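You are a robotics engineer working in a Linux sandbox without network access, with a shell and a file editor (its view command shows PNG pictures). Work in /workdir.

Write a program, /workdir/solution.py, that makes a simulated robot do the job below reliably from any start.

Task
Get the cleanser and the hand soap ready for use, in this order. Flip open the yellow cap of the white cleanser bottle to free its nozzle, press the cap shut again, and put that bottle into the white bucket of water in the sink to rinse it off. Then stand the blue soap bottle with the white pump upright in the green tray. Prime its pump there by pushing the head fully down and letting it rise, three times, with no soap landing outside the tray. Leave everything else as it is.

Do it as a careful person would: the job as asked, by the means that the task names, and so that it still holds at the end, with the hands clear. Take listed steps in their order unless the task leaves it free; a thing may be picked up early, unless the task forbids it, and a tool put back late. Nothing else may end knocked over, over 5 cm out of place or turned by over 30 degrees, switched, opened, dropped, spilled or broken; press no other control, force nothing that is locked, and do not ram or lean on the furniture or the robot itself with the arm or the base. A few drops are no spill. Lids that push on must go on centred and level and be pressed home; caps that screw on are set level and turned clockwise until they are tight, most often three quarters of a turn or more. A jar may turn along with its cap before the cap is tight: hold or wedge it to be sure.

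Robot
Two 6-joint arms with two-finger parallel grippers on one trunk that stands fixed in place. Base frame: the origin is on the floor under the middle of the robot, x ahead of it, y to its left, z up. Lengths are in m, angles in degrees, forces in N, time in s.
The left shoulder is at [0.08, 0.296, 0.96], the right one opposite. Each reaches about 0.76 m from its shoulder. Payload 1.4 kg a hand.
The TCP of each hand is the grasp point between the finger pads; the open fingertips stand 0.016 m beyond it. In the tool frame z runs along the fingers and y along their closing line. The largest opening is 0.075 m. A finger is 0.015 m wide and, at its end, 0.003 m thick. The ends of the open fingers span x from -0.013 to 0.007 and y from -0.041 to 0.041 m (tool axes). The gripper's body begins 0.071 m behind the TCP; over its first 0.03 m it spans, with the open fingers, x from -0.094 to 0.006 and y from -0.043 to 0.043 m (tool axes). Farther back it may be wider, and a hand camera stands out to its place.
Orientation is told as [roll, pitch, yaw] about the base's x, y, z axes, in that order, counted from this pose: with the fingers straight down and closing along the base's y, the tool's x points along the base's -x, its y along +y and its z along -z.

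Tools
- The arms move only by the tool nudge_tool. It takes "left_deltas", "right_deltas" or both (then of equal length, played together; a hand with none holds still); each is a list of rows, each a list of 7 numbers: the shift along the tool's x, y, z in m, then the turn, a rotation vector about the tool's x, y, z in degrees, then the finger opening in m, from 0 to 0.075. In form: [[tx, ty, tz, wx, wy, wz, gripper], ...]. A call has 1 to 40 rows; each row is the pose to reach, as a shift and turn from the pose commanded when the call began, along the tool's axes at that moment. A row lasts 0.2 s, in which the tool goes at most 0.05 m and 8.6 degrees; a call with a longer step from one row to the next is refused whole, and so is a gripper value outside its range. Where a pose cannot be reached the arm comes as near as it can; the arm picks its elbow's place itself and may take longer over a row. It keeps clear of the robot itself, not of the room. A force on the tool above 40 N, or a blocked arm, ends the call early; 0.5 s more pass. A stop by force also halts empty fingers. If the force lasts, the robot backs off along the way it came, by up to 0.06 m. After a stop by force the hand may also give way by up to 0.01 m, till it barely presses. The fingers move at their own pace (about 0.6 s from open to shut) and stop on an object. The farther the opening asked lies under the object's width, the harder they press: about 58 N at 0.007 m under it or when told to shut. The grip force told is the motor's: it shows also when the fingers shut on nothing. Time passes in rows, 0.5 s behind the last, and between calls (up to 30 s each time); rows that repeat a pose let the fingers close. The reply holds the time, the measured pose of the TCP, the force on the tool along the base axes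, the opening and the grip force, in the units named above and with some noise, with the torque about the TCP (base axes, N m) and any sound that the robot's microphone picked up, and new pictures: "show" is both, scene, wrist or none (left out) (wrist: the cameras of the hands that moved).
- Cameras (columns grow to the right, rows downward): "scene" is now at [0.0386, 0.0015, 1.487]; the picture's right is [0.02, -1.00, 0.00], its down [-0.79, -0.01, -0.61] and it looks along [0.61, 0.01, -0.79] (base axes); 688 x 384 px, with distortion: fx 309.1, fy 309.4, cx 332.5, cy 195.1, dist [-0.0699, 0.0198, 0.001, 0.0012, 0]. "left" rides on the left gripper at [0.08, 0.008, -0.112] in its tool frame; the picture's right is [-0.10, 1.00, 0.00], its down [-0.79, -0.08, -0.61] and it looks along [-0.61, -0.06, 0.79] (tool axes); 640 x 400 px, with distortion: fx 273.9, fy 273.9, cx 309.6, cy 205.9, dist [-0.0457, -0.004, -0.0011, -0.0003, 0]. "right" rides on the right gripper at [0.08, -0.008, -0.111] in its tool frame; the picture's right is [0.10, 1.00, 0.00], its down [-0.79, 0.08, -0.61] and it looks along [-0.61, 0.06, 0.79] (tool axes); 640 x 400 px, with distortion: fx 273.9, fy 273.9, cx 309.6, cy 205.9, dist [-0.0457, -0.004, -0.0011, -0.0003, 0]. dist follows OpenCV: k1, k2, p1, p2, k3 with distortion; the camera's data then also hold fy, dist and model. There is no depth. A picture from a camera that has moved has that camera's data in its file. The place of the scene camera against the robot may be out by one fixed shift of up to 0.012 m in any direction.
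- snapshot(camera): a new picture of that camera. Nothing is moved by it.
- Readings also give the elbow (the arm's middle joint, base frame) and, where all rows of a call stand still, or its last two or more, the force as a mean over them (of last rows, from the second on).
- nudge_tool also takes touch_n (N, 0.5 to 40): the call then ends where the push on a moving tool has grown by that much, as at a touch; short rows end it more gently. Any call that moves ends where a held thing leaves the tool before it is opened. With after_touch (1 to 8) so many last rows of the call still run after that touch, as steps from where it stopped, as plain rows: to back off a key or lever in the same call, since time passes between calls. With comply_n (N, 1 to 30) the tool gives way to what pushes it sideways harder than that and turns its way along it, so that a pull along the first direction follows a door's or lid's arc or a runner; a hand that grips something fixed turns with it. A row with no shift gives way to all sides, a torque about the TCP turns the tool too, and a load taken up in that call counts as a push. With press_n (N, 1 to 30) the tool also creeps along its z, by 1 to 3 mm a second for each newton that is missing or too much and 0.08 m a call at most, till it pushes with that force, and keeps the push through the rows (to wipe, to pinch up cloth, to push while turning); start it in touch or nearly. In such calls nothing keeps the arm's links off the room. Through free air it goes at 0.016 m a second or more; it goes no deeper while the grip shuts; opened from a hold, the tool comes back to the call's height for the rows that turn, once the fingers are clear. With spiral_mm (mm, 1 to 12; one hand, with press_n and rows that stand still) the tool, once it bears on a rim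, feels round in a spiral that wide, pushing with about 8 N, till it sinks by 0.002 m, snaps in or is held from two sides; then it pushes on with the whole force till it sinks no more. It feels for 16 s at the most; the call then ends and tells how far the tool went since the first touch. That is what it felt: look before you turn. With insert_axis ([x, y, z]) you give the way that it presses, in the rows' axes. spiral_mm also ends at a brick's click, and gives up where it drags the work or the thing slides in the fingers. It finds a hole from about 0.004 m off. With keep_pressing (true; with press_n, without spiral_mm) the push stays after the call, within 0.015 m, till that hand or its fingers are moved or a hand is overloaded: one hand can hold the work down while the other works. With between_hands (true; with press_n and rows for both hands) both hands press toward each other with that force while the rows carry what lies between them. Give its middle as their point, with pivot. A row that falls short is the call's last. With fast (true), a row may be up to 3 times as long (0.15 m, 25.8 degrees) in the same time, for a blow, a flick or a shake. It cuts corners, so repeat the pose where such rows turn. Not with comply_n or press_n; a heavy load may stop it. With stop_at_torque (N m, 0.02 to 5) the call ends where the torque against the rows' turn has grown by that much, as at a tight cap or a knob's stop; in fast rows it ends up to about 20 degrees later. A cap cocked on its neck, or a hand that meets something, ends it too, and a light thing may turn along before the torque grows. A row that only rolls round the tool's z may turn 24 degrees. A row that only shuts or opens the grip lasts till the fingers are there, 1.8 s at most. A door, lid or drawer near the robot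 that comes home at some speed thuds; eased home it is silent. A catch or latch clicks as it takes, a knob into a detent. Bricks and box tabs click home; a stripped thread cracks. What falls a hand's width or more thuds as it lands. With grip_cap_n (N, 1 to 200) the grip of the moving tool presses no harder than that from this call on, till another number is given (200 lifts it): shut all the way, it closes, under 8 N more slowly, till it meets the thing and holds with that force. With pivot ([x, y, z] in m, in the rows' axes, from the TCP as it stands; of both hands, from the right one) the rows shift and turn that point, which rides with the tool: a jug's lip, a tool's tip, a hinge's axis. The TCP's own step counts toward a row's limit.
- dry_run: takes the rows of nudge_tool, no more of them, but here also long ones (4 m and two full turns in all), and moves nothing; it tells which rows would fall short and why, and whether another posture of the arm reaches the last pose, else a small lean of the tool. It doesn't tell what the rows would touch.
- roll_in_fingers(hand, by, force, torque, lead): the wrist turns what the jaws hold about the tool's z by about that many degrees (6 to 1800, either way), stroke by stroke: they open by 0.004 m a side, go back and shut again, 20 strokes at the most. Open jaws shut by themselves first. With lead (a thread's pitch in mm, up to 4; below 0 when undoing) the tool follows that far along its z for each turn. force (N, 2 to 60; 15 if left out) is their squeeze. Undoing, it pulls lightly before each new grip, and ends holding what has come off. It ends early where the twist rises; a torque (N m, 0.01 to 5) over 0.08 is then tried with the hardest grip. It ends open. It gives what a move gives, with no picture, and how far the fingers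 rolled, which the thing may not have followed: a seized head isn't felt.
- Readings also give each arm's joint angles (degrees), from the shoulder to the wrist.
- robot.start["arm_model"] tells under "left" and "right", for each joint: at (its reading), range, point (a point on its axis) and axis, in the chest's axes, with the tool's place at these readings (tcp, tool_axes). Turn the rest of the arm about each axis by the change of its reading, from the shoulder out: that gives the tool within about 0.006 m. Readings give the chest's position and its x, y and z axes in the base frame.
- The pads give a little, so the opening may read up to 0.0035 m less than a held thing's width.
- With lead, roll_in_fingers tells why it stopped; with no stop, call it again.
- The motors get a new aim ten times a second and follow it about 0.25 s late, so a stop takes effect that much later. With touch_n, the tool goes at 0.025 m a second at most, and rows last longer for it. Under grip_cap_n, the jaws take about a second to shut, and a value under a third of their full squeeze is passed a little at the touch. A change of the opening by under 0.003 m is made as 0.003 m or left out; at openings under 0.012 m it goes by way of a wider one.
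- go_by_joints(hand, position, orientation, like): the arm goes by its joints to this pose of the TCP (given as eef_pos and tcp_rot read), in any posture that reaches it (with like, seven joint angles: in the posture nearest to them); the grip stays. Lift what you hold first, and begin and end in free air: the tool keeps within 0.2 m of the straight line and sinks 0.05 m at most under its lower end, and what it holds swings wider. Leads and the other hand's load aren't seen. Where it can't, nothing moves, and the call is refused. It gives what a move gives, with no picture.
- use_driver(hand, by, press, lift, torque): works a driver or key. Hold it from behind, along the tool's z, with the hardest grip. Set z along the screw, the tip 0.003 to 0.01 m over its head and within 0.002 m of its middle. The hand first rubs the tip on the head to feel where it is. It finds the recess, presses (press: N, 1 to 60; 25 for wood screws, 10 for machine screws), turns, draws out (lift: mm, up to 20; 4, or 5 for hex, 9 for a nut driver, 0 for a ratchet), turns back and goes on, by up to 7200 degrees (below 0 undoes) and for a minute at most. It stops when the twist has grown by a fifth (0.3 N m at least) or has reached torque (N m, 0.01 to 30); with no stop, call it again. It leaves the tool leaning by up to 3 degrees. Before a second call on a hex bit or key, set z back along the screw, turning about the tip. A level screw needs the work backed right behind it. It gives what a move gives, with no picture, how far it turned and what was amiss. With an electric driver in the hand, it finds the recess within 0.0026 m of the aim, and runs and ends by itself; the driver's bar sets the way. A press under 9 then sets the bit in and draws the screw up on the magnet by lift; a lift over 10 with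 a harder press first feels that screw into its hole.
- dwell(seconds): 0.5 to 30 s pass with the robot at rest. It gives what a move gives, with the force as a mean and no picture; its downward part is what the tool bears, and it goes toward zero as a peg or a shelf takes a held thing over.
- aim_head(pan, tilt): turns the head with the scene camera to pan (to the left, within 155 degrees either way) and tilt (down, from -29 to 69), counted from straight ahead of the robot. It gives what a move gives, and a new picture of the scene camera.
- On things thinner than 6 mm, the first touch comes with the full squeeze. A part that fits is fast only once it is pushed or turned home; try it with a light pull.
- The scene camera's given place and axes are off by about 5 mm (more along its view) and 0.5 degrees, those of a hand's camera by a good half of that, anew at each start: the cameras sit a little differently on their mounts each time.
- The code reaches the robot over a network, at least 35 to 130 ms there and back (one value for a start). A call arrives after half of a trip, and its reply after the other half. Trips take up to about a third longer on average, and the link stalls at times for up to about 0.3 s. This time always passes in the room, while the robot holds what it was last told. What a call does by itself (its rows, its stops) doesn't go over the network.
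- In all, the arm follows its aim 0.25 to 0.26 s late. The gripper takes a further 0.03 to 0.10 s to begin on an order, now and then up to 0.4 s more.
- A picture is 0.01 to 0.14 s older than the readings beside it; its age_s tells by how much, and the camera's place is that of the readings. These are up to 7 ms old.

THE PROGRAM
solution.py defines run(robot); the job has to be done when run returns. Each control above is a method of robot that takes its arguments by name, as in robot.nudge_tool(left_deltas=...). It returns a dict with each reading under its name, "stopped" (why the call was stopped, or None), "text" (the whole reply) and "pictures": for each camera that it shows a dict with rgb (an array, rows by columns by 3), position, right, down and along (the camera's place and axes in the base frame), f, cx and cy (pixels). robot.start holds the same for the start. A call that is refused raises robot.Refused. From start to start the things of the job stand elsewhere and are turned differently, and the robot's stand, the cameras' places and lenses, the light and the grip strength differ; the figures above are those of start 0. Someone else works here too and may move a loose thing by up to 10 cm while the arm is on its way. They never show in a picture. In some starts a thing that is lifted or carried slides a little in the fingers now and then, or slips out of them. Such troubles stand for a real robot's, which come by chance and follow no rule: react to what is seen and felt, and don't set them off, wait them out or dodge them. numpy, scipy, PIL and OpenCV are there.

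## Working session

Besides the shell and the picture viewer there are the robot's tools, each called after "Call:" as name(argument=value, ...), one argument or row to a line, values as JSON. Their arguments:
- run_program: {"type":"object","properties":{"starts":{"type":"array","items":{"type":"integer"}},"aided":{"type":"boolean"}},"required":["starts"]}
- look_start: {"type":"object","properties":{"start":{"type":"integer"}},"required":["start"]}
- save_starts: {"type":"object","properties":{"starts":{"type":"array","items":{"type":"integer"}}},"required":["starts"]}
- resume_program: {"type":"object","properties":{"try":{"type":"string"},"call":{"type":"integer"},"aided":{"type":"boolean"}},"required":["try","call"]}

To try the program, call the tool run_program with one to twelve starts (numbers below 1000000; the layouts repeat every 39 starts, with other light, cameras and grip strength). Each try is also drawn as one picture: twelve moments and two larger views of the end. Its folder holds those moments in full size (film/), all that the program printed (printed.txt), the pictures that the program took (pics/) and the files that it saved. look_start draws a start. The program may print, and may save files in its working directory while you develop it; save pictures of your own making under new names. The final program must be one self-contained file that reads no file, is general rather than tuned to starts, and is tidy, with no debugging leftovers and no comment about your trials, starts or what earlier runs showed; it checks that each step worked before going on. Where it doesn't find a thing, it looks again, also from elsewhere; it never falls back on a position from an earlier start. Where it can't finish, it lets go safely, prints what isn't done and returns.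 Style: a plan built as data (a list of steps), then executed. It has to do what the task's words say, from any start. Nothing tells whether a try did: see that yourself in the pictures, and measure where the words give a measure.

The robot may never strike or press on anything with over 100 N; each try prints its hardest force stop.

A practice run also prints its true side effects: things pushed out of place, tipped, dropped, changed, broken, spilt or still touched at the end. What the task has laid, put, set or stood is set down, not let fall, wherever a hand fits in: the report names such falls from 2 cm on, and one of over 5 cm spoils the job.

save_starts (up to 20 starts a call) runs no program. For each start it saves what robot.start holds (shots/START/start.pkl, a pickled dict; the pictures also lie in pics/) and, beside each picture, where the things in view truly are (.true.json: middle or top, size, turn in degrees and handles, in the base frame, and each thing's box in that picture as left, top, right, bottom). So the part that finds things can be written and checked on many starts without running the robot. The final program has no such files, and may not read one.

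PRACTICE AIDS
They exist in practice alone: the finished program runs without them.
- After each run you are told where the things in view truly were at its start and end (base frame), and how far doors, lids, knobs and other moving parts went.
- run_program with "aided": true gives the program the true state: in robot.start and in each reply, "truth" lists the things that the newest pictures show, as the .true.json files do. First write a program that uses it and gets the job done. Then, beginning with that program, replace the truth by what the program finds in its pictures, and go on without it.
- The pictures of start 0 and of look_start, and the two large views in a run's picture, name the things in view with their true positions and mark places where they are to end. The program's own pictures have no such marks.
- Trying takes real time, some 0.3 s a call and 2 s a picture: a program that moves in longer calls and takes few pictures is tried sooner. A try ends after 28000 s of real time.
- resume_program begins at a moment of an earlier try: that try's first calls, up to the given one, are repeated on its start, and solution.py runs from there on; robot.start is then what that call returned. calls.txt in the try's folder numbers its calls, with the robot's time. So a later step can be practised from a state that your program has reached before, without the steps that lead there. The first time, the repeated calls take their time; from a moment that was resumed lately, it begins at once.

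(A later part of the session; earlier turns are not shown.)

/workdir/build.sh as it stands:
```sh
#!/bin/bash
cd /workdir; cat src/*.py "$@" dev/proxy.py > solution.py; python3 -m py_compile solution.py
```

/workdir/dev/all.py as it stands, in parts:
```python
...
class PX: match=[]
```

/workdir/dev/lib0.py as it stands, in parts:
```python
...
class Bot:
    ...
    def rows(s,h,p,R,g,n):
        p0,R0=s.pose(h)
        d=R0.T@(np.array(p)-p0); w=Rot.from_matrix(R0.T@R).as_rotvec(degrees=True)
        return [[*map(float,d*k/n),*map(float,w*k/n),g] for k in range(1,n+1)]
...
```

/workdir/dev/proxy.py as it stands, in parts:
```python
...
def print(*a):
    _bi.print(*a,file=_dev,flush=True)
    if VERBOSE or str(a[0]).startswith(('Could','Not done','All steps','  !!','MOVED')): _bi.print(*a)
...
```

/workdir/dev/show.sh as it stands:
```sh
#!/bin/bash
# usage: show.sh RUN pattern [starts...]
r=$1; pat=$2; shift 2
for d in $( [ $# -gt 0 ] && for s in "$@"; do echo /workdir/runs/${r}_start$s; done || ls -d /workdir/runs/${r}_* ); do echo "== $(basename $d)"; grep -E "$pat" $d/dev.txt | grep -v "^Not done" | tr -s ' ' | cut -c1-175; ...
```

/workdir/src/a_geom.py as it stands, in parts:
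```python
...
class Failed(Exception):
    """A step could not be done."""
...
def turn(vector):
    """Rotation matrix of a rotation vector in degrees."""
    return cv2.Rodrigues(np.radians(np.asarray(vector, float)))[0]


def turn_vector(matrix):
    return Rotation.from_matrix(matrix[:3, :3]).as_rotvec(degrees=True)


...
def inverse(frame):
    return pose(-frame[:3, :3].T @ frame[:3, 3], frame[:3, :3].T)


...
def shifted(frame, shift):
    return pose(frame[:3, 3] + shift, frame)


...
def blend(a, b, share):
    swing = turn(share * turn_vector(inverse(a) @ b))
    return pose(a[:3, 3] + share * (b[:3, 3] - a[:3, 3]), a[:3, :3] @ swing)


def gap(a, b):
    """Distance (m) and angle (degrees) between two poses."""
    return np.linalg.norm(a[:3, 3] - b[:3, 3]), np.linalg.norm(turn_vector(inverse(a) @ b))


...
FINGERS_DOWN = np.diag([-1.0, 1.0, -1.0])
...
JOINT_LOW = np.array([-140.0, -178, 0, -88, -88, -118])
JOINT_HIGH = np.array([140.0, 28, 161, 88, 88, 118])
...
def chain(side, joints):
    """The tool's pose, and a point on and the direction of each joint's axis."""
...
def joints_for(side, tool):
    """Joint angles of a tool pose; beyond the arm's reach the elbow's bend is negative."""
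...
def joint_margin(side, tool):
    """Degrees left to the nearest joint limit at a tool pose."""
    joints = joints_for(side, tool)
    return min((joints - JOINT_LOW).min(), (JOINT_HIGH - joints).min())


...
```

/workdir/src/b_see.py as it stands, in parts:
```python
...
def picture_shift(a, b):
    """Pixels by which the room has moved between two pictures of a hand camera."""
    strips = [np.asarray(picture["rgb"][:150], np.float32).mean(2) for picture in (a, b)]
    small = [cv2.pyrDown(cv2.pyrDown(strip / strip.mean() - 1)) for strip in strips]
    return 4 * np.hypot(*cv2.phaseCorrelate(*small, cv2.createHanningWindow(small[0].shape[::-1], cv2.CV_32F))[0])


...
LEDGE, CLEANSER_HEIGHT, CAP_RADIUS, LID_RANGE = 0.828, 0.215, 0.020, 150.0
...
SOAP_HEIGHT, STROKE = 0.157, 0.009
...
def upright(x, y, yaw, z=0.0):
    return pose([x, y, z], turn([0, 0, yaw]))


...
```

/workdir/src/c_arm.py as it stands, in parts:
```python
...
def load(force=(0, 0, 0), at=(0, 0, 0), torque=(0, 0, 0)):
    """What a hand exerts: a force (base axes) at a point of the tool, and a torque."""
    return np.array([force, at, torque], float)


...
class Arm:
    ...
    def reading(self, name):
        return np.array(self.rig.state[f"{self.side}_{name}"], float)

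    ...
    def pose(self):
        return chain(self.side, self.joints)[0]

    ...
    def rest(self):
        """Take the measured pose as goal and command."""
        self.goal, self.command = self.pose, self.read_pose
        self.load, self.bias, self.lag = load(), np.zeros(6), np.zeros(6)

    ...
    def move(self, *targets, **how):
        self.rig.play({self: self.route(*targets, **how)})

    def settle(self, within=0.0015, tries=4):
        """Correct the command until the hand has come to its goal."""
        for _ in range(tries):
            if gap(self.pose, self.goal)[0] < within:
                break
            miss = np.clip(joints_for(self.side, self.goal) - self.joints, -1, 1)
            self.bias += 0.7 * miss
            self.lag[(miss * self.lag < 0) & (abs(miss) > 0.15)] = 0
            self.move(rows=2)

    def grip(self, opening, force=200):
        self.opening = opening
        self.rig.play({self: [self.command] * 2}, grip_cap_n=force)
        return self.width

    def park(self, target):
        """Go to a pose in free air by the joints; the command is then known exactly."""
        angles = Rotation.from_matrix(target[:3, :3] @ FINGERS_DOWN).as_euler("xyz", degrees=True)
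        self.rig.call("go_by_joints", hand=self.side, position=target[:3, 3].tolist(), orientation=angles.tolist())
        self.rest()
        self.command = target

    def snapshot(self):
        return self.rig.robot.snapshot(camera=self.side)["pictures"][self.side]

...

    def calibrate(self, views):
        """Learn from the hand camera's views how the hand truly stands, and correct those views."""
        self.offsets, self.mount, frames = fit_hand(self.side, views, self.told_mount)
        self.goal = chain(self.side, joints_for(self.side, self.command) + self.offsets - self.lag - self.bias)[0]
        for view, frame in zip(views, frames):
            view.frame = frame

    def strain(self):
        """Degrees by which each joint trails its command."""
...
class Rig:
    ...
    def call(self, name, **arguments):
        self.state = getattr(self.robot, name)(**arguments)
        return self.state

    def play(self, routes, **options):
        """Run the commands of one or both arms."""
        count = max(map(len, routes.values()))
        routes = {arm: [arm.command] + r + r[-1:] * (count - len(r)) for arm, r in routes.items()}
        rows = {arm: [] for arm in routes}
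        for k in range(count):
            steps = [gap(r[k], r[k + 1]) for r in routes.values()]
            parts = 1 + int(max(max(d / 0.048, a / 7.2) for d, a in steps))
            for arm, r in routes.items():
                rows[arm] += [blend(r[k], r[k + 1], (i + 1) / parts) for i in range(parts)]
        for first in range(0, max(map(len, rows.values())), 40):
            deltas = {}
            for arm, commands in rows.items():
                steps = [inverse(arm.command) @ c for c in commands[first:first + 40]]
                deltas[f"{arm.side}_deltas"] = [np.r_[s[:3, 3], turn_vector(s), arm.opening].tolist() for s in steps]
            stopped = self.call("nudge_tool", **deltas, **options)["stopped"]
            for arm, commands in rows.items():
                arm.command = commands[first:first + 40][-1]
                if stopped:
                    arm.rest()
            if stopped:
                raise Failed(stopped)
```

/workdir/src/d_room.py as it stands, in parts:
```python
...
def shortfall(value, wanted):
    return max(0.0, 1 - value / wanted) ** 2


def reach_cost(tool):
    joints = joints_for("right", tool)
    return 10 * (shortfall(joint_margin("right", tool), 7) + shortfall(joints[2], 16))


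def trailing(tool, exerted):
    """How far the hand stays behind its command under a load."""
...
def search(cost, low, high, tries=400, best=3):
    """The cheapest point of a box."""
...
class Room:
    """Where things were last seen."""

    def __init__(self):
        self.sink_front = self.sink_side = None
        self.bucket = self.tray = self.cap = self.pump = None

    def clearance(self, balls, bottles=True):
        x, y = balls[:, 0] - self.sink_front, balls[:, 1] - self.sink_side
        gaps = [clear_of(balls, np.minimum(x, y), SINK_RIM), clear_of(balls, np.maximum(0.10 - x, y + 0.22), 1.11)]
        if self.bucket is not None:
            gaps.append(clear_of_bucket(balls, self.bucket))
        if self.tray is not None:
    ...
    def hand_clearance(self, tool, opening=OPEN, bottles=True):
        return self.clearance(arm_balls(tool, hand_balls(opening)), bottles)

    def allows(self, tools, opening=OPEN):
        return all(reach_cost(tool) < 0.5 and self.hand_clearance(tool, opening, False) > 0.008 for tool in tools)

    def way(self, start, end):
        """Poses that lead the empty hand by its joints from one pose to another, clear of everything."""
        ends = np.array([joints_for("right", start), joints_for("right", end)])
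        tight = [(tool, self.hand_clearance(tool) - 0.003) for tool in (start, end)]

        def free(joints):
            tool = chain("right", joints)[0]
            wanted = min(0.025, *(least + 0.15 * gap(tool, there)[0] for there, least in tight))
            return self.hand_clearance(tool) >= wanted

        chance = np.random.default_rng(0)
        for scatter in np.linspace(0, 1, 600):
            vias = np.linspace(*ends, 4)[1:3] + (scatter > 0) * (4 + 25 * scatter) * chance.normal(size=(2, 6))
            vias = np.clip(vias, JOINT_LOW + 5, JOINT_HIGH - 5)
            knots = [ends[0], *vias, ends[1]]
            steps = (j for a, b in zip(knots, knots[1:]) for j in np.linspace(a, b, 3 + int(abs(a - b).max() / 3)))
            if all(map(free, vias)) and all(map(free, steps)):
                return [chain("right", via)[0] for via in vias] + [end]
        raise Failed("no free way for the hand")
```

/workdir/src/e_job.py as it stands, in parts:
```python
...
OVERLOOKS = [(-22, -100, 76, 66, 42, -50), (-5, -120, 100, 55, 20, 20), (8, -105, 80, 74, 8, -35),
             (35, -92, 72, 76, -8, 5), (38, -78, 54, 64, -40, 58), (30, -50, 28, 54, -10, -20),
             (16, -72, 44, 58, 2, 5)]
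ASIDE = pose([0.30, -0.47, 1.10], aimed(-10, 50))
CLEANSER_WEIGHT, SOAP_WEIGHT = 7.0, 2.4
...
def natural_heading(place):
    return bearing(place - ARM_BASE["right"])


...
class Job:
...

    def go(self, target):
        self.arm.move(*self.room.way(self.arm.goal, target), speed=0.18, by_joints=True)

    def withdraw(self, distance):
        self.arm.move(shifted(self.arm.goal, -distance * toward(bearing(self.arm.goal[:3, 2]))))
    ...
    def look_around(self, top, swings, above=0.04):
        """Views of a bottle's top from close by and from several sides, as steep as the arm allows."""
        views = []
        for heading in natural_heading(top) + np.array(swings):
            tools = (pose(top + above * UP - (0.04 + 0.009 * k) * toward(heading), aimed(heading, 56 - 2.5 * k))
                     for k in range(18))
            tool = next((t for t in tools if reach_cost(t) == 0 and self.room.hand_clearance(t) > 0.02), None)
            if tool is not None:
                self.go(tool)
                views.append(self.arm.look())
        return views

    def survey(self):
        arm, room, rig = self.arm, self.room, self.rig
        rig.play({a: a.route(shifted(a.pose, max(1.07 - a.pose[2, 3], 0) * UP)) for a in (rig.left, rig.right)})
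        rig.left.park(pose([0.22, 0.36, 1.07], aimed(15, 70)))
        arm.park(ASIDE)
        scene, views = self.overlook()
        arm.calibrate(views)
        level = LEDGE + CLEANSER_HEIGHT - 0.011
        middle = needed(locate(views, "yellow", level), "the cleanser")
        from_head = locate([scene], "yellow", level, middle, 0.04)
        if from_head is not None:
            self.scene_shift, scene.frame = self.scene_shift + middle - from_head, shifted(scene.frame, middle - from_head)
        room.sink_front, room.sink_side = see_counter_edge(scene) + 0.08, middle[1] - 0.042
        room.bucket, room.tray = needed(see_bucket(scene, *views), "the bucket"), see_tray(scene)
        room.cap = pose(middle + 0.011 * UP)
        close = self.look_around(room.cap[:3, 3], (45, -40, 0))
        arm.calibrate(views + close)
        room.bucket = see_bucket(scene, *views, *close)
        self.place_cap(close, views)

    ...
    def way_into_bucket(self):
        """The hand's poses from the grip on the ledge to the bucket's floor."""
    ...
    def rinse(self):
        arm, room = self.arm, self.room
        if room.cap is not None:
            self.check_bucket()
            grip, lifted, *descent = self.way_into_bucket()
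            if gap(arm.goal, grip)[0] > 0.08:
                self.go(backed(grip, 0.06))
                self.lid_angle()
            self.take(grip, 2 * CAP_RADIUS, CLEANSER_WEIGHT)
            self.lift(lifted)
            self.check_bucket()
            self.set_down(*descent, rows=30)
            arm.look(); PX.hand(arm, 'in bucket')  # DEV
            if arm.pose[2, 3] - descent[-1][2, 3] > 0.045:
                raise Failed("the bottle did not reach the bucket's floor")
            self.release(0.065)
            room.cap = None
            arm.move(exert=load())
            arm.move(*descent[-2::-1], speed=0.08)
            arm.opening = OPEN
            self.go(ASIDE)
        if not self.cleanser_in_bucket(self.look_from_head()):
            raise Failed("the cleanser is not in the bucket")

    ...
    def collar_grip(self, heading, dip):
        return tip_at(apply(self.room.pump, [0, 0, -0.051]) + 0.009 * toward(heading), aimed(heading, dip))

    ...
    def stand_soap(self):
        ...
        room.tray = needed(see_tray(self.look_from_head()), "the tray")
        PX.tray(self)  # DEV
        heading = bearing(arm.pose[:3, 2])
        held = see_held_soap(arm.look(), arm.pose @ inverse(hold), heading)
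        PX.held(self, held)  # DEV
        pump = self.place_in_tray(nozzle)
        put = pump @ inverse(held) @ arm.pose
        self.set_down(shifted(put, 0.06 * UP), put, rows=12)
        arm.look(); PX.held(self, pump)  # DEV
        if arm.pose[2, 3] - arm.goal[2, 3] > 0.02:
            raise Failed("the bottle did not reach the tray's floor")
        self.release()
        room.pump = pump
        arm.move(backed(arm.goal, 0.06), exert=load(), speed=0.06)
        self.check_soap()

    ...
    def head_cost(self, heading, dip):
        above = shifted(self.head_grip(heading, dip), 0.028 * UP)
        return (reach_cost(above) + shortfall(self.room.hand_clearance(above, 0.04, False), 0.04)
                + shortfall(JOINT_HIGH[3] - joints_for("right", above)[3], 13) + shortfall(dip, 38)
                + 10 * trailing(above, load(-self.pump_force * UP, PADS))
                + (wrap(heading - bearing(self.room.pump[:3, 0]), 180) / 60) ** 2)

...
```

View /workdir/pics/a.png

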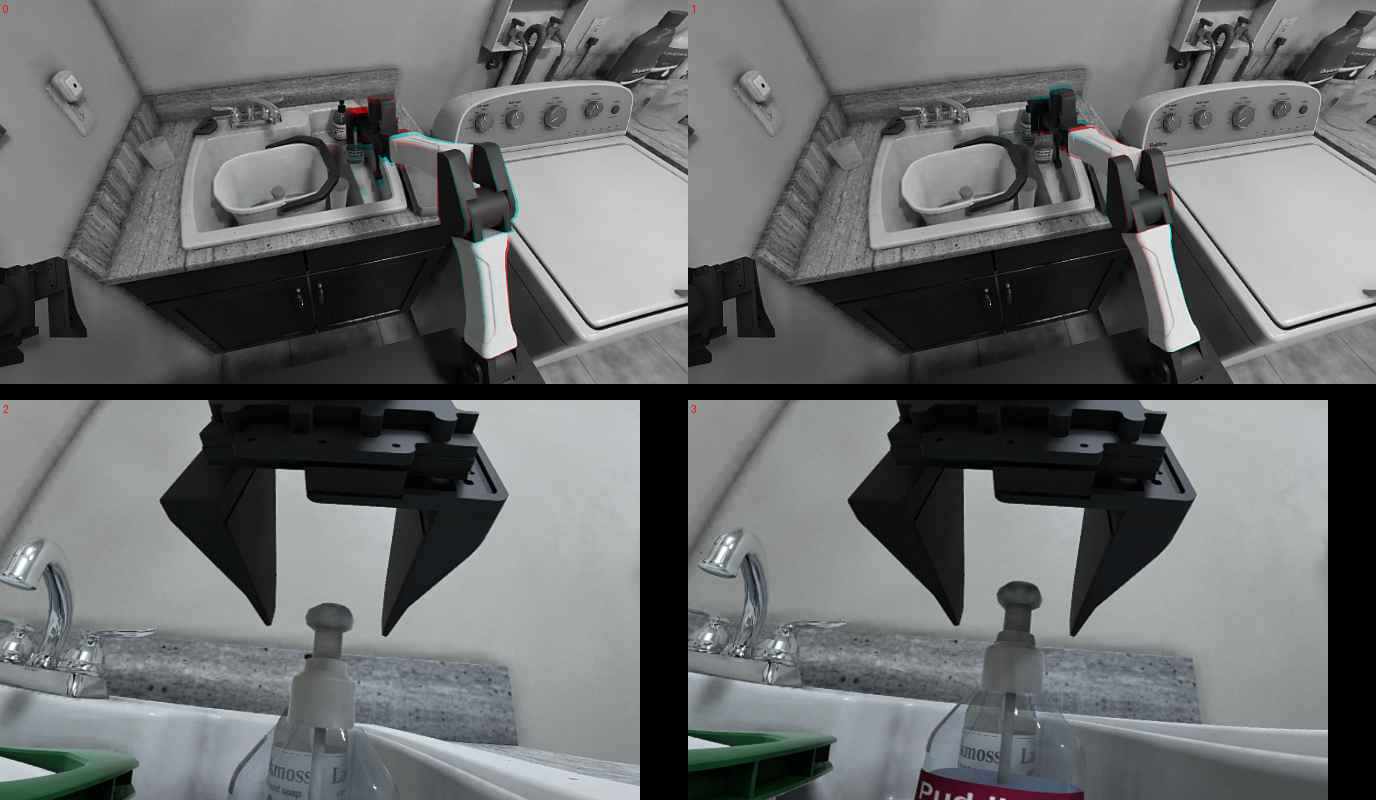

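```bash
cd /workdir && cat > dev/e8.py <<'E'

def main(robot):
    import time
    st=robot.start
    def rp(s): return pose(s['right_eef_pos'],Rotation.from_euler('xyz',s['right_tcp_rot'],degrees=True).as_matrix()@FINGERS_DOWN)
    P=pose([.756,-.249,.985],turn([0,0,11]))
    def burst(tag,n,dt=.15):
        o=[];z=[]
        for k in range(n):
            p=robot.snapshot(camera='right')['pictures']['right']; o.append(p); time.sleep(dt)
        print(tag,[round(picture_shift(a,b)) for a,b in zip(o,o[1:])],[round(p['position'][2]*1e3) for p in o])
    burst('134',14)
    cmd=rp(robot.dwell(seconds=.5))
    def mv(tag,d,rows,dip=0,n=10):
        nonlocal cmd
        T=shifted(cmd,d)@pose(axes=turn([0,dip,0]))
        R=[inverse(cmd)@blend(cmd,T,(k+1)/rows) for k in range(rows)]
        r=robot.nudge_tool(right_deltas=[np.r_[s[:3,3],turn_vector(s),.075].tolist() for s in R]); cmd=T
        print(np.round(r['right_eef_pos'],3),joints_for('right',rp(r)).round(1),((cmd-rp(r))[:3,3]*1e3).round()); burst(tag,n)
    mv('up',[0,0,.07],5)
    mv('out',[.04,0,0],5)
    mv('in',[-.04,0,0],5)
    mv('in more',[-.08,0,0],5)
    mv('dip',[0,0,0],5,dip=30)
    mv('undip',[0,0,0],5,dip=-30)
    mv('out down',[.08,0,-.07],5)
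    mv('down',[0,0,-.03],5)
E
./build.sh dev/e8.py
```

```text
(no output)
```

Call:
resume_program(
  try="025_start49",
  call=134,
  aided=true,
)

```text
start 49: the program ran to its end; ended at 231 s after 103 calls; force stops 0; side effects: cream cleanser was let fall 3 cm into its place; picture: runs/027_start49/film.png
truly, at the start (base frame, m): cream cleanser flip lid middle [0.647, -0.259, 1.038], turned to -0.0 degrees (shut 0.0, open 150.0); cream cleanser middle [0.647, -0.259, 0.931], turned -139.0 degrees; bucket middle [0.703, 0.029, 0.751], turned -84.0 degrees; hand soap bottle middle [0.756, -0.249, 0.894], turned 172.0 degrees; hand soap pump middle [0.759, -0.248, 0.976], slid to -0.0 (shut 0.0, open 0.009); peg tray middle [0.505, -0.404, 0.934], turned 171.0 degrees
truly, at the end (base frame, m): cream cleanser flip lid middle [0.662, 0.028, 0.836], turned to -0.0 degrees (shut 0.0, open 150.0); cream cleanser middle [0.662, 0.027, 0.729], turned -177.0 degrees; bucket middle [0.703, 0.029, 0.751], turned -84.0 degrees; hand soap bottle middle [0.756, -0.249, 0.894], turned 172.0 degrees; peg tray top [0.505, -0.404, 0.918], turned 171.0 degrees; hand soap pump middle [0.759, -0.248, 0.976], slid to -0.0 (shut 0.0, open 0.009); bucket handle middle [0.717, -0.106, 0.886], turned to -0.0 degrees (shut 0.0, open 164.0); castile soap pump middle [0.896, -0.233, 0.98], slid to -0.0 (shut 0.0, open 0.009); castile soap bottle middle [0.901, -0.234, 0.897], turned -90.0 degrees; peg tray middle [0.505, -0.404, 0.934], turned 171.0 degrees; tall plastic cup middle [0.715, -0.182, 0.695], turned -90.0 degrees; swivel spout middle [0.864, 0.038, 1.019], turned to 35.5 degrees (shut -35.0, open 60.0); cold tap handle middle [0.927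, 0.025, 0.969], turned to 0.0 degrees (shut 0.0, open 80.0); soil level dial middle [0.631, -0.604, 1.024], turned to 76.0 degrees (shut 0.0, open 114.0); hot tap handle middle [0.926, 0.138, 0.969], turned to 0.0 degrees (shut 0.0, open 80.0)
truly, parts that move: cream cleanser flip lid turns from 0 (shut) to 150 (open) degrees: -0 at the start, -0 to -0 on the way, -0 at the end; hand soap pump slides from 0 (shut) to 9 (open) mm: -0 at the start, -0 to -0 on the way, -0 at the end; bucket handle turns from 0 (shut) to 164 (open) degrees: -0 at the start, -0 to -0 on the way, -0 at the end; castile soap pump slides from 0 (shut) to 9 (open) mm: -0 at the start, -0 to -0 on the way, -0 at the end; swivel spout turns from -35 (shut) to 60 (open) degrees: 35.5 at the start, 35.5 to 35.5 on the way, 35.5 at the end; cold tap handle turns from 0 (shut) to 80 (open) degrees: 0 at the start, 0 to 0 on the way, 0 at the end; soil level dial turns from 0 (shut) to 114 (open) degrees: 76 at the start, 76 to 76 on the way, 76 at the end; hot tap handle turns from 0 (shut) to 80 (open) degrees: 0 at the start, 0 to 0 on the way, 0 at the end
134 [14, 14, 1, 0, 0, 0, 0, 0, 0, 0, 0, 0, 0] [938, 933, 931, 931, 931, 931, 931, 931, 931, 932, 932, 932, 932, 932]
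[ 0.731 -0.249  1.01 ] [  5.7 -37.8  29.6  34.9  -5.6   0.7] [-6. -1. 15.]
up [5, 0, 0, 0, 0, 0, 0, 0, 0] [993, 994, 994, 994, 994, 994, 994, 994, 994, 994]
[ 0.746 -0.249  1.025] [  5.6 -22.3  -3.4  51.9  -5.6   0.6] [19. -1.  1.]
out [4, 15, 28, 12, 1, 16, 24, 21, 21] [997, 983, 986, 988, 990, 994, 1003, 1011, 1012, 1012]
  !! 38 stopped in row 5 (right hand): the arm was blocked; the commanded pose is now the measured one
[ 0.71  -0.251  1.045] [  5.7 -48.6  44.6  25.9  -5.6   0.6] [ 15.   1. -19.]
in [11, 17, 15, 17, 25, 20, 19, 20, 19] [1010, 1012, 1012, 1007, 1007, 1007, 1007, 1007, 1006, 1006]
[ 0.632 -0.251  1.026] [  6.6 -66.6  74.8  16.5  -6.3   0.8] [13.  2. -1.]
in more [0, 0, 0, 0, 0, 0, 0, 0, 0] [1000, 1000, 1000, 1000, 1000, 1000, 1000, 1000, 1000, 1000]
[ 0.627 -0.25   1.026] [  6.3 -36.4   7.1  80.3  -5.3   3.2] [18.  1. -0.]
dip [4, 11, 24, 15, 9, 17, 12, 0, 16] [1058, 1049, 1047, 1055, 1054, 1053, 1054, 1056, 1058, 1058]
  !! 71 stopped in row 5 (right hand): the arm was blocked; the commanded pose is now the measured one
[ 0.624 -0.252  1.042] [  6.6 -71.1  82.9   6.3  -6.4   1.3] [ 20.   3. -16.]
undip [12, 12, 12, 13, 4, 14, 17, 20, 18] [1000, 1000, 1000, 1000, 1000, 997, 996, 996, 996, 996]
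[ 0.71  -0.249  0.972] [  5.9 -47.7  60.6   8.   -6.    1.3] [ 15.  -0. -17.]
out down [0, 0, 0, 0, 0, 0, 0, 0, 0] [937, 937, 938, 938, 938, 938, 938, 938, 938, 938]
[ 0.718 -0.249  0.952] [  5.8 -44.9  62.    2.2  -5.7   1.3] [  7.  -0. -27.]
down [0, 0, 0, 0, 0, 0, 0, 0, 0] [913, 913, 913, 913, 913, 913, 913, 913, 913, 913]
cpu 2
```

```bash
cd /workdir && python3 - <<'E'
def sub(f,a,b,n=1):
    s=open(f).read(); assert s.count(a)==n,(f,a,s.count(a)); open(f,'w').write(s.replace(a,b))
B,C,D,E,F='src/b_see.py','src/c_arm.py','src/d_room.py','src/e_job.py','src/f_plan.py'
sub(D,'''def reach_cost(tool):
    joints = joints_for("right", tool)
    return 10 * (shortfall(joint_margin("right", tool), 7) + shortfall(joints[2], 16))


''','')
sub(D,'''    """Where things were last seen."""
''','''    """Where things were last seen, and how far the arm may stretch among them."""
''')
sub(D,'''self.cap = self.pump = None
''','''self.cap = self.pump = None
        self.least_bend = 36.0

    def reach_cost(self, tool):
        slack = joints_for("right", tool)[2] - self.least_bend
        return 10 * (shortfall(joint_margin("right", tool), 7) + shortfall(slack + 16, 16))
''')
sub(D,'all(reach_cost(tool)','all(self.reach_cost(tool)')
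sub(D,'''            vias = np.clip(vias, JOINT_LOW + 5, JOINT_HIGH - 5)
''','''            vias = np.clip(vias, JOINT_LOW + [5, 5, self.least_bend, 5, 5, 5], JOINT_HIGH - 5)
''')
import re
s=open(E).read()
s=s.replace('if reach_cost(t) == 0','if self.room.reach_cost(t) == 0').replace('(reach_cost(above)','(self.room.reach_cost(above)')
s=re.sub(r'(?<![.\w])reach_cost\(','room.reach_cost(',s)
s=s.replace('(30, -50, 28, 54, -10, -20)','(30, -56, 38, 52, -10, -20)')
open(E,'w').write(s)
sub(E,'''        arm.calibrate(views)
''','''        self.calibrate(views)
''')
sub(E,'''        arm.calibrate(views + close)
''','''        self.calibrate(views + close)
''')
sub(E,'''    def survey(self):''','''    def calibrate(self, views):
        """The further off an arm's readings are, the less steady it is near full stretch."""
        self.arm.calibrate(views)
        error = gap(HOME, chain("right", joints_for("right", HOME) + self.arm.offsets)[0])[0]
        self.room.least_bend = max(16.0, 190 * np.sqrt(error))
        print('least bend %.1f' % self.room.least_bend)  # DEV

    def survey(self):''')
sub(E,'''ASIDE = pose(''','''HOME = pose([0.30, -0.25, 0.885], FINGERS_DOWN)
ASIDE = pose(''')
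sub(E,'''    def go(self, target):
''','''    def go(self, target):
        if not self.arm.command_known:
            self.arm.park(self.arm.read_pose)
''')
sub(C,'''        self.goal, self.command = self.pose, self.read_pose
''','''        self.goal, self.command, self.command_known = self.pose, self.read_pose, False
''')
sub(C,'''        self.command = target
''','''        self.command, self.command_known = target, True
''')
sub(C,'''        self.rig.call("go_by_joints", hand=self.side, position=target[:3, 3].tolist(), orientation=angles.tolist())
''','''        self.rig.call("go_by_joints", hand=self.side, position=target[:3, 3].tolist(), orientation=angles.tolist(),
                      like=self.reading("joint angles").tolist())
''')
sub(C,'''            stopped = self.call("nudge_tool", **deltas, **options)["stopped"]
            for arm, commands in rows.items():
                arm.command = commands[first:first + 40][-1]
                if stopped:
                    arm.rest()
            if stopped:
                raise Failed(stopped)
''','''            reply = self.call("nudge_tool", **deltas, **options)
            for arm, commands in rows.items():
                arm.command = commands[first:first + 40][-1]
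                arm.command_known &= "out of reach" not in reply["text"]
                if reply["stopped"]:
                    arm.rest()
            if reply["stopped"]:
                raise Failed(reply["stopped"])
''')
sub(C,'''            self.move(rows=2)

''','''            self.move(rows=2)
        print('  settled', PX.n, ((self.pose - self.goal)[:3, 3] * 1e3).round(1))  # DEV
        if gap(self.pose, self.goal)[0] > 0.006:
            self.command_known = False
            raise Failed("the hand did not come to its place")

''')
E
grep -n "error = gap" -B3 -A3 src/e_job.py; cat > dev/t7.py <<'E'
import sys; sys.path.insert(0,'/workdir/dev')
from all import *
import json,glob
def truth(s):
    T={}
    for f in glob.glob(f'/workdir/shots/{s}/pics/*.true.json'):
        j=json.load(open(f))
        for t in (j if isinstance(j,list) else j.get('things',j)): T.setdefault(t['name'],{}).update(t)
    return T
def job(s,D=0,bend=16,askew=0):
    T=truth(s); j=Job.__new__(Job); r=j.room=Room(); r.least_bend=bend; d=np.array([D,0,0])
    c=np.array(T['cream cleanser']['centre'])+d; c[2]=LEDGE+CLEANSER_HEIGHT
    r.cap=pose(c,turn([0,0,natural_heading(c)+askew-90]))
    b=T['bucket']; r.bucket=upright(b['centre'][0]+D,b['centre'][1],b['yaw']); t=T['peg tray']; r.tray=upright(t['centre'][0]+D,t['centre'][1],t['yaw'])
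    p=T['hand soap bottle']; r.pump=upright(p['centre'][0]+D,p['centre'][1],p['yaw']+199,LEDGE+SOAP_HEIGHT)
    r.sink_front={1:.53,10:.48,11:.48,18:.48,19:.48,20:.48}.get(s,.435)+D; r.sink_side=c[1]-.042; j.pump_force=19
    return j
if __name__=='__main__':
    for s,D,b in[(10,.033,16),(10,.033,35),(1,-.003,16),(11,0,16),(20,.002,16),(18,0,16),(19,.015,23),(0,.033,35)]:
        j=job(s,D,b); W=j.way_into_bucket(); print(s,D,b,joints_for('right',W[-1]).round(),[round(joints_for('right',w)[2]) for w in W])
        h=search(j.collar_cost,[-50,5],[50,40],tries=200); print('   collar',h.round(),joints_for('right',j.collar_grip(*h)).round(),round(j.room.hand_clearance(j.collar_grip(*h),.06,False),3))
E
python3 dev/t7.py
```

```text
141-    def calibrate(self, views):
142-        """The further off an arm's readings are, the less steady it is near full stretch."""
143-        self.arm.calibrate(views)
144:        error = gap(HOME, chain("right", joints_for("right", HOME) + self.arm.offsets)[0])[0]
145-        self.room.least_bend = max(16.0, 190 * np.sqrt(error))
146-        print('least bend %.1f' % self.room.least_bend)  # DEV
147-
bucket plan [38.017  0.011] [ 0.707 -0.068 42.234 -3.304] clear 0.001
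10 0.033 16 [ 16. -14.  18.  34.  22. -16.] [19, 15, 16, 16, 16, 16, 16, 16, 16, 16, 18, 18]
   collar [-0. 20.] [  5. -22.  20.  22.  -5.   2.] 0.019
bucket plan [28.203  0.011] [ 0.724 -0.063  6.971 -2.475] clear -0.002
10 0.033 35 [ 22. -18.  35.  10. -14.   7.] [51, 33, 35, 35, 35, 35, 42, 45, 42, 35, 35, 35]
   collar [ 2. 15.] [  5. -27.  35.   7.  -2.   1.] 0.019
bucket plan [30.807  0.01 ] [ 0.716 -0.012 23.204 -2.103] clear -0.004
1 -0.003 16 [ 24. -13.  21.  21.  -1.   0.] [70, 16, 16, 16, 16, 16, 16, 16, 16, 16, 16, 21]
   collar [-3. 23.] [  9. -21.  16.  29. -11.   5.] 0.009
bucket plan [38.061  0.011] [ 0.674 -0.018 42.388 -3.179] clear 0.001
11 0 16 [ 21. -22.  34.  25.  17. -12.] [38, 16, 16, 16, 16, 16, 16, 16, 19, 19, 26, 34]
   collar [ 5. 12.] [  8. -17.  16.  13.  -3.   1.] 0.022
bucket plan [37.958  0.011] [ 0.676 -0.018 42.225 -3.248] clear 0.001
20 0.002 16 [ 21. -21.  33.  25.  17. -12.] [23, 16, 16, 16, 16, 16, 16, 16, 17, 16, 24, 33]
   collar [-2. 15.] [  9. -18.  16.  17. -11.   3.] 0.009
bucket plan [32.021  0.01 ] [0.661 0.048 6.    0.289] clear 0.010
18 0 16 [ 35. -12.  16.  32. -24.  16.] [54, 16, 16, 16, 16, 16, 16, 16, 16, 16, 16, 16]
   collar [-31.  23.] [ 12. -22.  16.  36. -39.  19.] 0.012
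bucket plan [31.054  0.011] [ 0.678  0.054 13.143 -3.82 ] clear 0.003
19 0.015 23 [ 33. -13.  22.  19. -18.  10.] [71, 23, 23, 23, 23, 23, 23, 23, 23, 23, 23, 22]
   collar [-2. 25.] [  5. -28.  27.  26.  -6.   3.] 0.01
bucket plan [37.516  0.01 ] [ 0.657 -0.019 42.795 -2.7  ] clear 0.001
0 0.033 35 [ 22. -27.  44.  19.  17. -12.] [36, 34, 34, 35, 35, 35, 35, 35, 35, 35, 38, 44]
   collar [-2. 23.] [  9. -31.  35.  20. -10.   4.] 0.01
```

```bash
cd /workdir && sed -i "s/arm.look(); PX.hand(arm, 'in bucket')  # DEV/arm.snapshot(); PX.snapshot(camera='scene'); PX.hand(arm, 'in bucket')  # DEV/; s/arm.look(); PX.held(self, pump)  # DEV/arm.snapshot(); PX.held(self, pump)  # DEV/" src/e_job.py && ./build.sh && grep -h "bucket plan\|in bucket" runs/02[23]*_start{1,11,57,59}/dev.txt | tr -s ' '
```

```text
bucket plan dip 35 [ 0.711 -0.011 23.114 -3.595] clear -0.003
 T 67 lid -0.0 [0.717, -0.002, 0.749] 27.0 5 in bucket at [ 0.712 -0.002 0.844] err [ 1.5 8.6 18.3] F -2.1 lag 0.036 w 0.0417 [0.751, 0.078, 0.751]
bucket plan dip 40 [ 0.666 -0.012 27.806 -4.424] clear -0.001
 T 66 lid -0.0 [0.669, -0.001, 0.742] 32.0 6 in bucket at [ 0.669 -0.002 0.843] err [ 2.9 10.1 14.8] F -1.6 lag 0.021 w 0.0418 [0.702, 0.079, 0.751]
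bucket plan [34.006 0.01 ] [0.653 0.047 8.171 1.37 ] clear 0.013
 T 67 lid -0.0 [0.649, 0.045, 0.73] 10.0 2 in bucket at [0.653 0.048 0.834] err [0.2 0.5 3.9] F -1.4 lag 0.013 w 0.0424 [0.703, 0.029, 0.751]
bucket plan [38.237 0.01 ] [ 0.674 -0.019 40.19 -2.484] clear 0.002
 T 69 lid -0.0 [0.673, -0.011, 0.744] 47.0 4 in bucket at [ 0.676 -0.011 0.842] err [ 1.3 7.8 11.2] F -0.9 lag 0.018 w 0.0417 [0.702, 0.079, 0.751]
```

Call:
run_program(
  starts=[49,38,19,9],
  aided=true,
)

```text
start 49: the program ran to its end; ended at 258 s after 192 calls; force stops 0; side effects: none; picture: runs/028_start49/film.png
truly, at the start (base frame, m): cream cleanser flip lid middle [0.647, -0.259, 1.038], turned to -0.0 degrees (shut 0.0, open 150.0); cream cleanser middle [0.647, -0.259, 0.931], turned -139.0 degrees; bucket middle [0.703, 0.029, 0.751], turned -84.0 degrees; hand soap bottle middle [0.756, -0.249, 0.894], turned 172.0 degrees; hand soap pump middle [0.759, -0.248, 0.976], slid to -0.0 (shut 0.0, open 0.009); peg tray middle [0.505, -0.404, 0.934], turned 171.0 degrees
truly, at the end (base frame, m): cream cleanser flip lid middle [0.671, -0.05, 0.836], turned to -0.0 degrees (shut 0.0, open 150.0); cream cleanser middle [0.671, -0.05, 0.729], turned -177.0 degrees; bucket middle [0.702, 0.029, 0.751], turned -84.0 degrees; hand soap bottle middle [0.473, -0.401, 0.984], turned 152.0 degrees; hand soap pump middle [0.476, -0.401, 1.066], slid to -0.0 (shut 0.0, open 0.009); peg tray middle [0.505, -0.404, 0.934], turned 171.0 degrees; soil level dial middle [0.631, -0.604, 1.024], turned to 76.0 degrees (shut 0.0, open 114.0); washer lid middle [0.317, -0.861, 0.911], turned to -0.0 degrees (shut 0.0, open 103.0); wash temperature dial middle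 [0.631, -0.712, 1.024], turned to 76.0 degrees (shut 0.0, open 114.0)
truly, parts that move: cream cleanser flip lid turns from 0 (shut) to 150 (open) degrees: -0 at the start, -0 to 150 on the way, -0 at the end; hand soap pump slides from 0 (shut) to 9 (open) mm: -0 at the start, -0 to 9 on the way, -0 at the end; outlet test button slides from 0 (shut) to 2 (open) mm: -0 at the start, -0 to -0 on the way, -0 at the end; outlet reset button slides from 0 (shut) to 2 (open) mm: -0 at the start, -0 to -0 on the way, -0 at the end; soil level dial turns from 0 (shut) to 114 (open) degrees: 76 at the start, 76 to 76 on the way, 76 at the end; bucket handle turns from 0 (shut) to 164 (open) degrees: -0 at the start, -0 to -0 on the way, -0 at the end; wash temperature dial turns from 0 (shut) to 114 (open) degrees: 76 at the start, 76 to 76 on the way, 76 at the end; washer lid turns from 0 (shut) to 103 (open) degrees: -0 at the start, -0 to -0 on the way, -0 at the end
All steps are done.

start 38: the program ran to its end; ended at 222 s after 172 calls; force stops 0; side effects: none; picture: runs/028_start38/film.png
truly, at the start (base frame, m): cream cleanser flip lid middle [0.61, -0.213, 1.038], turned to -0.0 degrees (shut 0.0, open 150.0); cream cleanser middle [0.61, -0.213, 0.931], turned 12.0 degrees; bucket middle [0.653, 0.079, 0.751], turned -84.0 degrees; hand soap bottle middle [0.776, -0.218, 0.894], turned -86.0 degrees; peg tray top [0.6, -0.359, 0.918], turned -2.0 degrees; hand soap pump middle [0.774, -0.215, 0.976], slid to -0.0 (shut 0.0, open 0.009); peg tray middle [0.6, -0.359, 0.934], turned -2.0 degrees; bucket handle middle [0.667, -0.056, 0.886], turned to -0.0 degrees (shut 0.0, open 164.0); tall plastic cup middle [0.665,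 -0.132, 0.695], turned -90.0 degrees; soil level dial middle [0.581, -0.554, 1.024], turned to 76.0 degrees (shut 0.0, open 114.0)
truly, at the end (base frame, m): cream cleanser flip lid middle [0.655, 0.115, 0.836], turned to -0.0 degrees (shut 0.0, open 150.0); cream cleanser middle [0.655, 0.115, 0.729], turned 67.0 degrees; bucket middle [0.653, 0.079, 0.751], turned -84.0 degrees; hand soap bottle middle [0.569, -0.364, 0.984], turned -34.0 degrees; hand soap pump middle [0.566, -0.363, 1.066], slid to -0.0 (shut 0.0, open 0.009); soil level dial middle [0.581, -0.554, 1.024], turned to 76.0 degrees (shut 0.0, open 114.0); wash temperature dial middle [0.581, -0.662, 1.024], turned to 76.0 degrees (shut 0.0, open 114.0); peg tray middle [0.6, -0.36, 0.934], turned -2.0 degrees; washer lid middle [0.267, -0.811, 0.911], turned to -0.0 degrees (shut 0.0, open 103.0); washer cycle dial middle [0.577, -0.815, 1.015], turned to 0.0 degrees (shut 0.0, open 225.0)
truly, parts that move: cream cleanser flip lid turns from 0 (shut) to 150 (open) degrees: -0 at the start, -0 to 141.8 on the way, -0 at the end; hand soap pump slides from 0 (shut) to 9 (open) mm: -0 at the start, -0 to 9 on the way, -0 at the end; bucket handle turns from 0 (shut) to 164 (open) degrees: -0 at the start, -0 to -0 on the way, -0 at the end; soil level dial turns from 0 (shut) to 114 (open) degrees: 76 at the start, 76 to 76 on the way, 76 at the end; swivel spout turns from -35 (shut) to 60 (open) degrees: 35.5 at the start, 35.5 to 35.5 on the way, 35.5 at the end; wash temperature dial turns from 0 (shut) to 114 (open) degrees: 76 at the start, 76 to 76 on the way, 76 at the end; washer lid turns from 0 (shut) to 103 (open) degrees: -0 at the start, -0 to -0 on the way, -0 at the end; washer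 cycle dial turns from 0 (shut) to 225 (open) degrees: 0 at the start, 0 to 0 on the way, 0 at the end
All steps are done.

start 19: the program ran to its end; ended at 222 s after 170 calls; force stops 0; side effects: none; picture: runs/028_start19/film.png
truly, at the start (base frame, m): cream cleanser flip lid middle [0.596, -0.248, 1.038], turned to -0.0 degrees (shut 0.0, open 150.0); cream cleanser middle [0.596, -0.248, 0.931], turned -8.0 degrees; bucket middle [0.703, 0.029, 0.751], turned -84.0 degrees; hand soap bottle middle [0.75, -0.26, 0.894], turned 6.0 degrees; hand soap pump middle [0.747, -0.261, 0.976], slid to -0.0 (shut 0.0, open 0.009); peg tray middle [0.55, -0.415, 0.934], turned 0.0 degrees
truly, at the end (base frame, m): cream cleanser flip lid middle [0.692, -0.056, 0.836], turned to -0.0 degrees (shut 0.0, open 150.0); cream cleanser middle [0.691, -0.056, 0.729], turned 45.0 degrees; bucket middle [0.702, 0.027, 0.751], turned -85.0 degrees; hand soap bottle middle [0.545, -0.409, 0.984], turned -25.0 degrees; peg tray top [0.55, -0.415, 0.918], turned 0.0 degrees; hand soap pump middle [0.542, -0.408, 1.066], slid to -0.0 (shut 0.0, open 0.009); peg tray middle [0.55, -0.415, 0.934], turned 0.0 degrees; soil level dial middle [0.631, -0.604, 1.024], turned to 76.0 degrees (shut 0.0, open 114.0); wash temperature dial middle [0.631, -0.712, 1.024], turned to 76.0 degrees (shut 0.0, open 114.0); washer lid middle [0.317, -0.861, 0.911], turned to -0.0 degrees (shut 0.0, open 103.0)
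truly, parts that move: cream cleanser flip lid turns from 0 (shut) to 150 (open) degrees: -0 at the start, -0 to 143 on the way, -0 at the end; hand soap pump slides from 0 (shut) to 9 (open) mm: -0 at the start, -0 to 9 on the way, -0 at the end; soil level dial turns from 0 (shut) to 114 (open) degrees: 76 at the start, 76 to 76 on the way, 76 at the end; bucket handle turns from 0 (shut) to 164 (open) degrees: -0 at the start, -0 to -0 on the way, -0 at the end; wash temperature dial turns from 0 (shut) to 114 (open) degrees: 76 at the start, 76 to 76 on the way, 76 at the end; washer lid turns from 0 (shut) to 103 (open) degrees: -0 at the start, -0 to -0 on the way, -0 at the end; swivel spout turns from -35 (shut) to 60 (open) degrees: 35.5 at the start, 35.5 to 35.5 on the way, 35.5 at the end; cold tap handle turns from 0 (shut) to 80 (open) degrees: 0 at the start, 0 to 0 on the way, 0 at the end
All steps are done.

start 9: the program ran to its end; ended at 236 s after 172 calls; force stops 0; side effects: hand soap was dropped, not set down; hand soap bottle was let fall 5 cm into its place; picture: runs/028_start9/film.png
truly, at the start (base frame, m): cream cleanser flip lid middle [0.525, -0.254, 1.038], turned to -0.0 degrees (shut 0.0, open 150.0); cream cleanser middle [0.525, -0.254, 0.931], turned -14.0 degrees; bucket middle [0.653, 0.029, 0.751], turned -84.0 degrees; hand soap bottle middle [0.753, -0.259, 0.894], turned -79.0 degrees; hand soap pump middle [0.751, -0.256, 0.976], slid to -0.0 (shut 0.0, open 0.009); peg tray middle [0.462, -0.424, 0.934], turned 174.0 degrees; bucket handle middle [0.667, -0.106, 0.886], turned to -0.0 degrees (shut 0.0, open 164.0); tall plastic cup middle [0.665, -0.182, 0.695], turned -90.0 degrees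; measuring cup middle [0.727, 0.362, 0.957], turned -63.0 degrees
truly, at the end (base frame, m): cream cleanser flip lid middle [0.647, 0.074, 0.836], turned to -0.0 degrees (shut 0.0, open 150.0); cream cleanser middle [0.646, 0.074, 0.729], turned 70.0 degrees; bucket middle [0.653, 0.029, 0.751], turned -84.0 degrees; hand soap bottle middle [0.734, -0.245, 0.894], turned -51.0 degrees; peg tray top [0.462, -0.424, 0.918], turned 174.0 degrees; hand soap pump middle [0.732, -0.243, 0.976], slid to -0.0 (shut 0.0, open 0.009); peg tray middle [0.462, -0.424, 0.934], turned 174.0 degrees; soil level dial middle [0.581, -0.604, 1.024], turned to 76.0 degrees (shut 0.0, open 114.0); wash temperature dial middle [0.581, -0.712, 1.024], turned to 76.0 degrees (shut 0.0, open 114.0); washer lid middle [0.267, -0.861, 0.911], turned to -0.0 degrees (shut 0.0, open 103.0)
truly, parts that move: cream cleanser flip lid turns from 0 (shut) to 150 (open) degrees: -0 at the start, -0 to 142.9 on the way, -0 at the end; hand soap pump slides from 0 (shut) to 9 (open) mm: -0 at the start, -0 to -0 on the way, -0 at the end; bucket handle turns from 0 (shut) to 164 (open) degrees: -0 at the start, -0 to -0 on the way, -0 at the end; soil level dial turns from 0 (shut) to 114 (open) degrees: 76 at the start, 76 to 76 on the way, 76 at the end; wash temperature dial turns from 0 (shut) to 114 (open) degrees: 76 at the start, 76 to 76 on the way, 76 at the end; washer lid turns from 0 (shut) to 103 (open) degrees: -0 at the start, -0 to -0 on the way, -0 at the end; swivel spout turns from -35 (shut) to 60 (open) degrees: 35.5 at the start, 35.5 to 35.5 on the way, 35.5 at the end; castile soap pump slides from 0 (shut) to 9 (open) mm: -0 at the start, -0 to -0 on the way, -0 at the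 end
Could not stand the soap in the tray: the hand did not come to its place
Could not stand the soap in the tray: the bottle did not come along
  !! 167 stopped in row 7 (right hand): the held thing left the tool; the commanded pose is now the measured one
Could not stand the soap in the tray: stopped in row 7 (right hand): the held thing left the tool; the commanded pose is now the measured one
Not done: stand the soap in the tray; make pump stroke 1 of 3; make pump stroke 2 of 3; make pump stroke 3 of 3; take the hands clear
```

```bash
cd /workdir && dev/show.sh 028 'bend|moving|bucket plan|in bucket' 49 38 19; dev/show.sh 028 'off|moving|  S|  H|  P|tray|Could|collar|lifted|settled|MOVED|!!' 9; grep -h settled runs/028_*/dev.txt | tr -s ' ' | cut -d' ' -f4- | tr '\n' ' '
```

```text
== 028_start49
least bend 33.9
least bend 34.7
 moving 70 6.3
bucket plan [34.51 0.009] [ 0.689 -0.038 7.539 -1.414] clear -0.001
 T 113 lid -0.0 [0.663, -0.047, 0.754] -175.0 3 in bucket at [ 0.693 -0.036 0.851] err [ 4.2 2.1 21. ] F -1.4 lag 0.033 w 0.0425 [0.703, 0.029, 0.751]
== 028_start38
least bend 16.0
least bend 16.0
bucket plan [26.624 0.011] [ 0.64 0.111 64.563 -3.139] clear 0.019
 T 83 lid -0.0 [0.65, 0.111, 0.73] 67.0 3 in bucket at [0.64 0.113 0.829] err [1. 1.8 1.3] F -0.8 lag 0.008 w 0.0426 [0.653, 0.079, 0.751]
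== 028_start19
least bend 18.6
least bend 19.6
bucket plan [36.001 0.008] [ 0.667 -0.056 36.668 -4.697] clear 0.000
 T 85 lid 0.2 [0.685, -0.055, 0.741] 40.0 4 in bucket at [ 0.667 -0.05 0.846] err [ 0.6 5.5 12.9] F -0.5 lag 0.019 w 0.0426 [0.703, 0.029, 0.751]
== 028_start9
off [ 0. 0.6 -0.4 2.4 -0.9 6. ] mount [-0.6 -0.4 -0.5] D [-6.6 1.9 -0. ] tab -2 bucket ([-4.0, -1.0], -0.3) tray ([-18.0, -1.0], -0.1) front 0.421
 settled 41 [ 0.4 0.2 -0. ]
 settled 53 [-0.2 -0.1 -1.2]
 settled 65 [-0.1 -0.7 -0.8]
 settled 79 [-0.4 -0.3 -0.3]
 T 81 lid -0.0 [0.524, -0.255, 1.035] -13.0 1 lifted at [ 0.52 -0.256 1.134] err [-1.9 -1.6 3.9] F 6.1 lag 0.052 w 0.0423 [0.653, 0.029, 0.751]
 tray 92 [-17. -0.] 0
 S 93 from head err [-29.4 4.1 0. ] nozzle -120 [0.753, -0.259, 0.894] 0 []
 S 102 placed rough [-24. 0.] err [ 0.8 0.9 -1.5] nozzle -4 [0.753, -0.259, 0.894] 0 [0.24, 0.33, 0.29]
collar grip -30 24 cost 0.15 clear 0.011 nozzle 146
 S 105 sighted err [0.6 0.5 0.8] nozzle -4 [0.753, -0.259, 0.894] 0 [0.43, 1.0]
 settled 111 [ 1.3 -0.2 14.1]
Could not stand the soap in the tray: the hand did not come to its place
 tray 118 [-18. -1.] 0
 S 119 from head err [-29.4 4.1 0. ] nozzle -120 [0.753, -0.259, 0.894] 0 []
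 S 128 placed rough [-24. 0.] err [ 0.6 0.7 -0.9] nozzle -4 [0.753, -0.259, 0.894] 0 [0.28, 0.39, 0.32]
collar grip -30 23 cost 0.11 clear 0.013 nozzle 146
 S 131 sighted err [0.6 0.7 1.1] nozzle -4 [0.753, -0.259, 0.894] 0 [0.45, 1.0]
 settled 134 [ 0.3 -0.6 1.1]
 T 136 lid -0.0 [0.646, 0.074, 0.729] 70.0 0 lifted at [ 0.674 -0.258 1.114] err [-0.4 0.9 7. ] F 0.8 lag 0.012 w 0.0257 [0.653, 0.029, 0.751]
Could not stand the soap in the tray: the bottle did not come along
 tray 145 [-17. -1.] 0
 S 146 from head err [-24.4 2.1 0. ] nozzle -124 [0.754, -0.254, 0.894] 0 []
 moving 155 2.7
 S 156 placed rough [-22. 1.] err [ 0.2 1.1 -1.7] nozzle -4 [0.754, -0.254, 0.894] 0 [0.28, 0.41, 0.32]
collar grip -29 24 cost 0.07 clear 0.014 nozzle 149
 S 159 sighted err [0.2 1.1 0.5] nozzle -4 [0.754, -0.254, 0.894] 0 [0.44, 1.0]
 settled 165 [1.9 0.2 2.7]
 !! 167 stopped in row 7 (right hand): the held thing left the tool; the commanded pose is now the measured one
Could not stand the soap in the tray: stopped in row 7 (right hand): the held thing left the tool; the commanded pose is now the measured one
[-0.3 -0.3 0.6] [-0.7 -0.5 -0. ] [ 0.8 -0.7 0.5] [ 0.2 -0.7 0.8] [-0.6 -0.5 -1.2] [-0.1 -0. 1.9] [ 0.6 -0.2 -0.6] [-0.8 -0.2 0.5] [0.3 0.6 0.2] [-0.3 0.3 0.9] [-0.3 -1. 0. ] [-0.2 0.4 0.3] [ 0.4 -0.5 -0.1] [-0.6 0.5 3.6] [-0.3 -0.3 0.8] [0.2 0.4 0.2] [-1. 0.4 -0.6] [-0.4 1. -2.4] [ 0.3 0.5 -0.4] [ 0.7 0.5 -0.7] [ 0.4 0.5 -3.7] [-0.5 -0.5 -1. ] [ 0.7 -0.3 -0.5] [-0. -0.4 0.3] [-0.1 -0.2 -0.5] [ 0.4 0.2 -0. ] [-0.2 -0.1 -1.2] [-0.1 -0.7 -0.8] [-0.4 -0.3 -0.3] [ 1.3 -0.2 14.1] [ 0.3 -0.6 1.1] [1.9 0.2 2.7] 
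```

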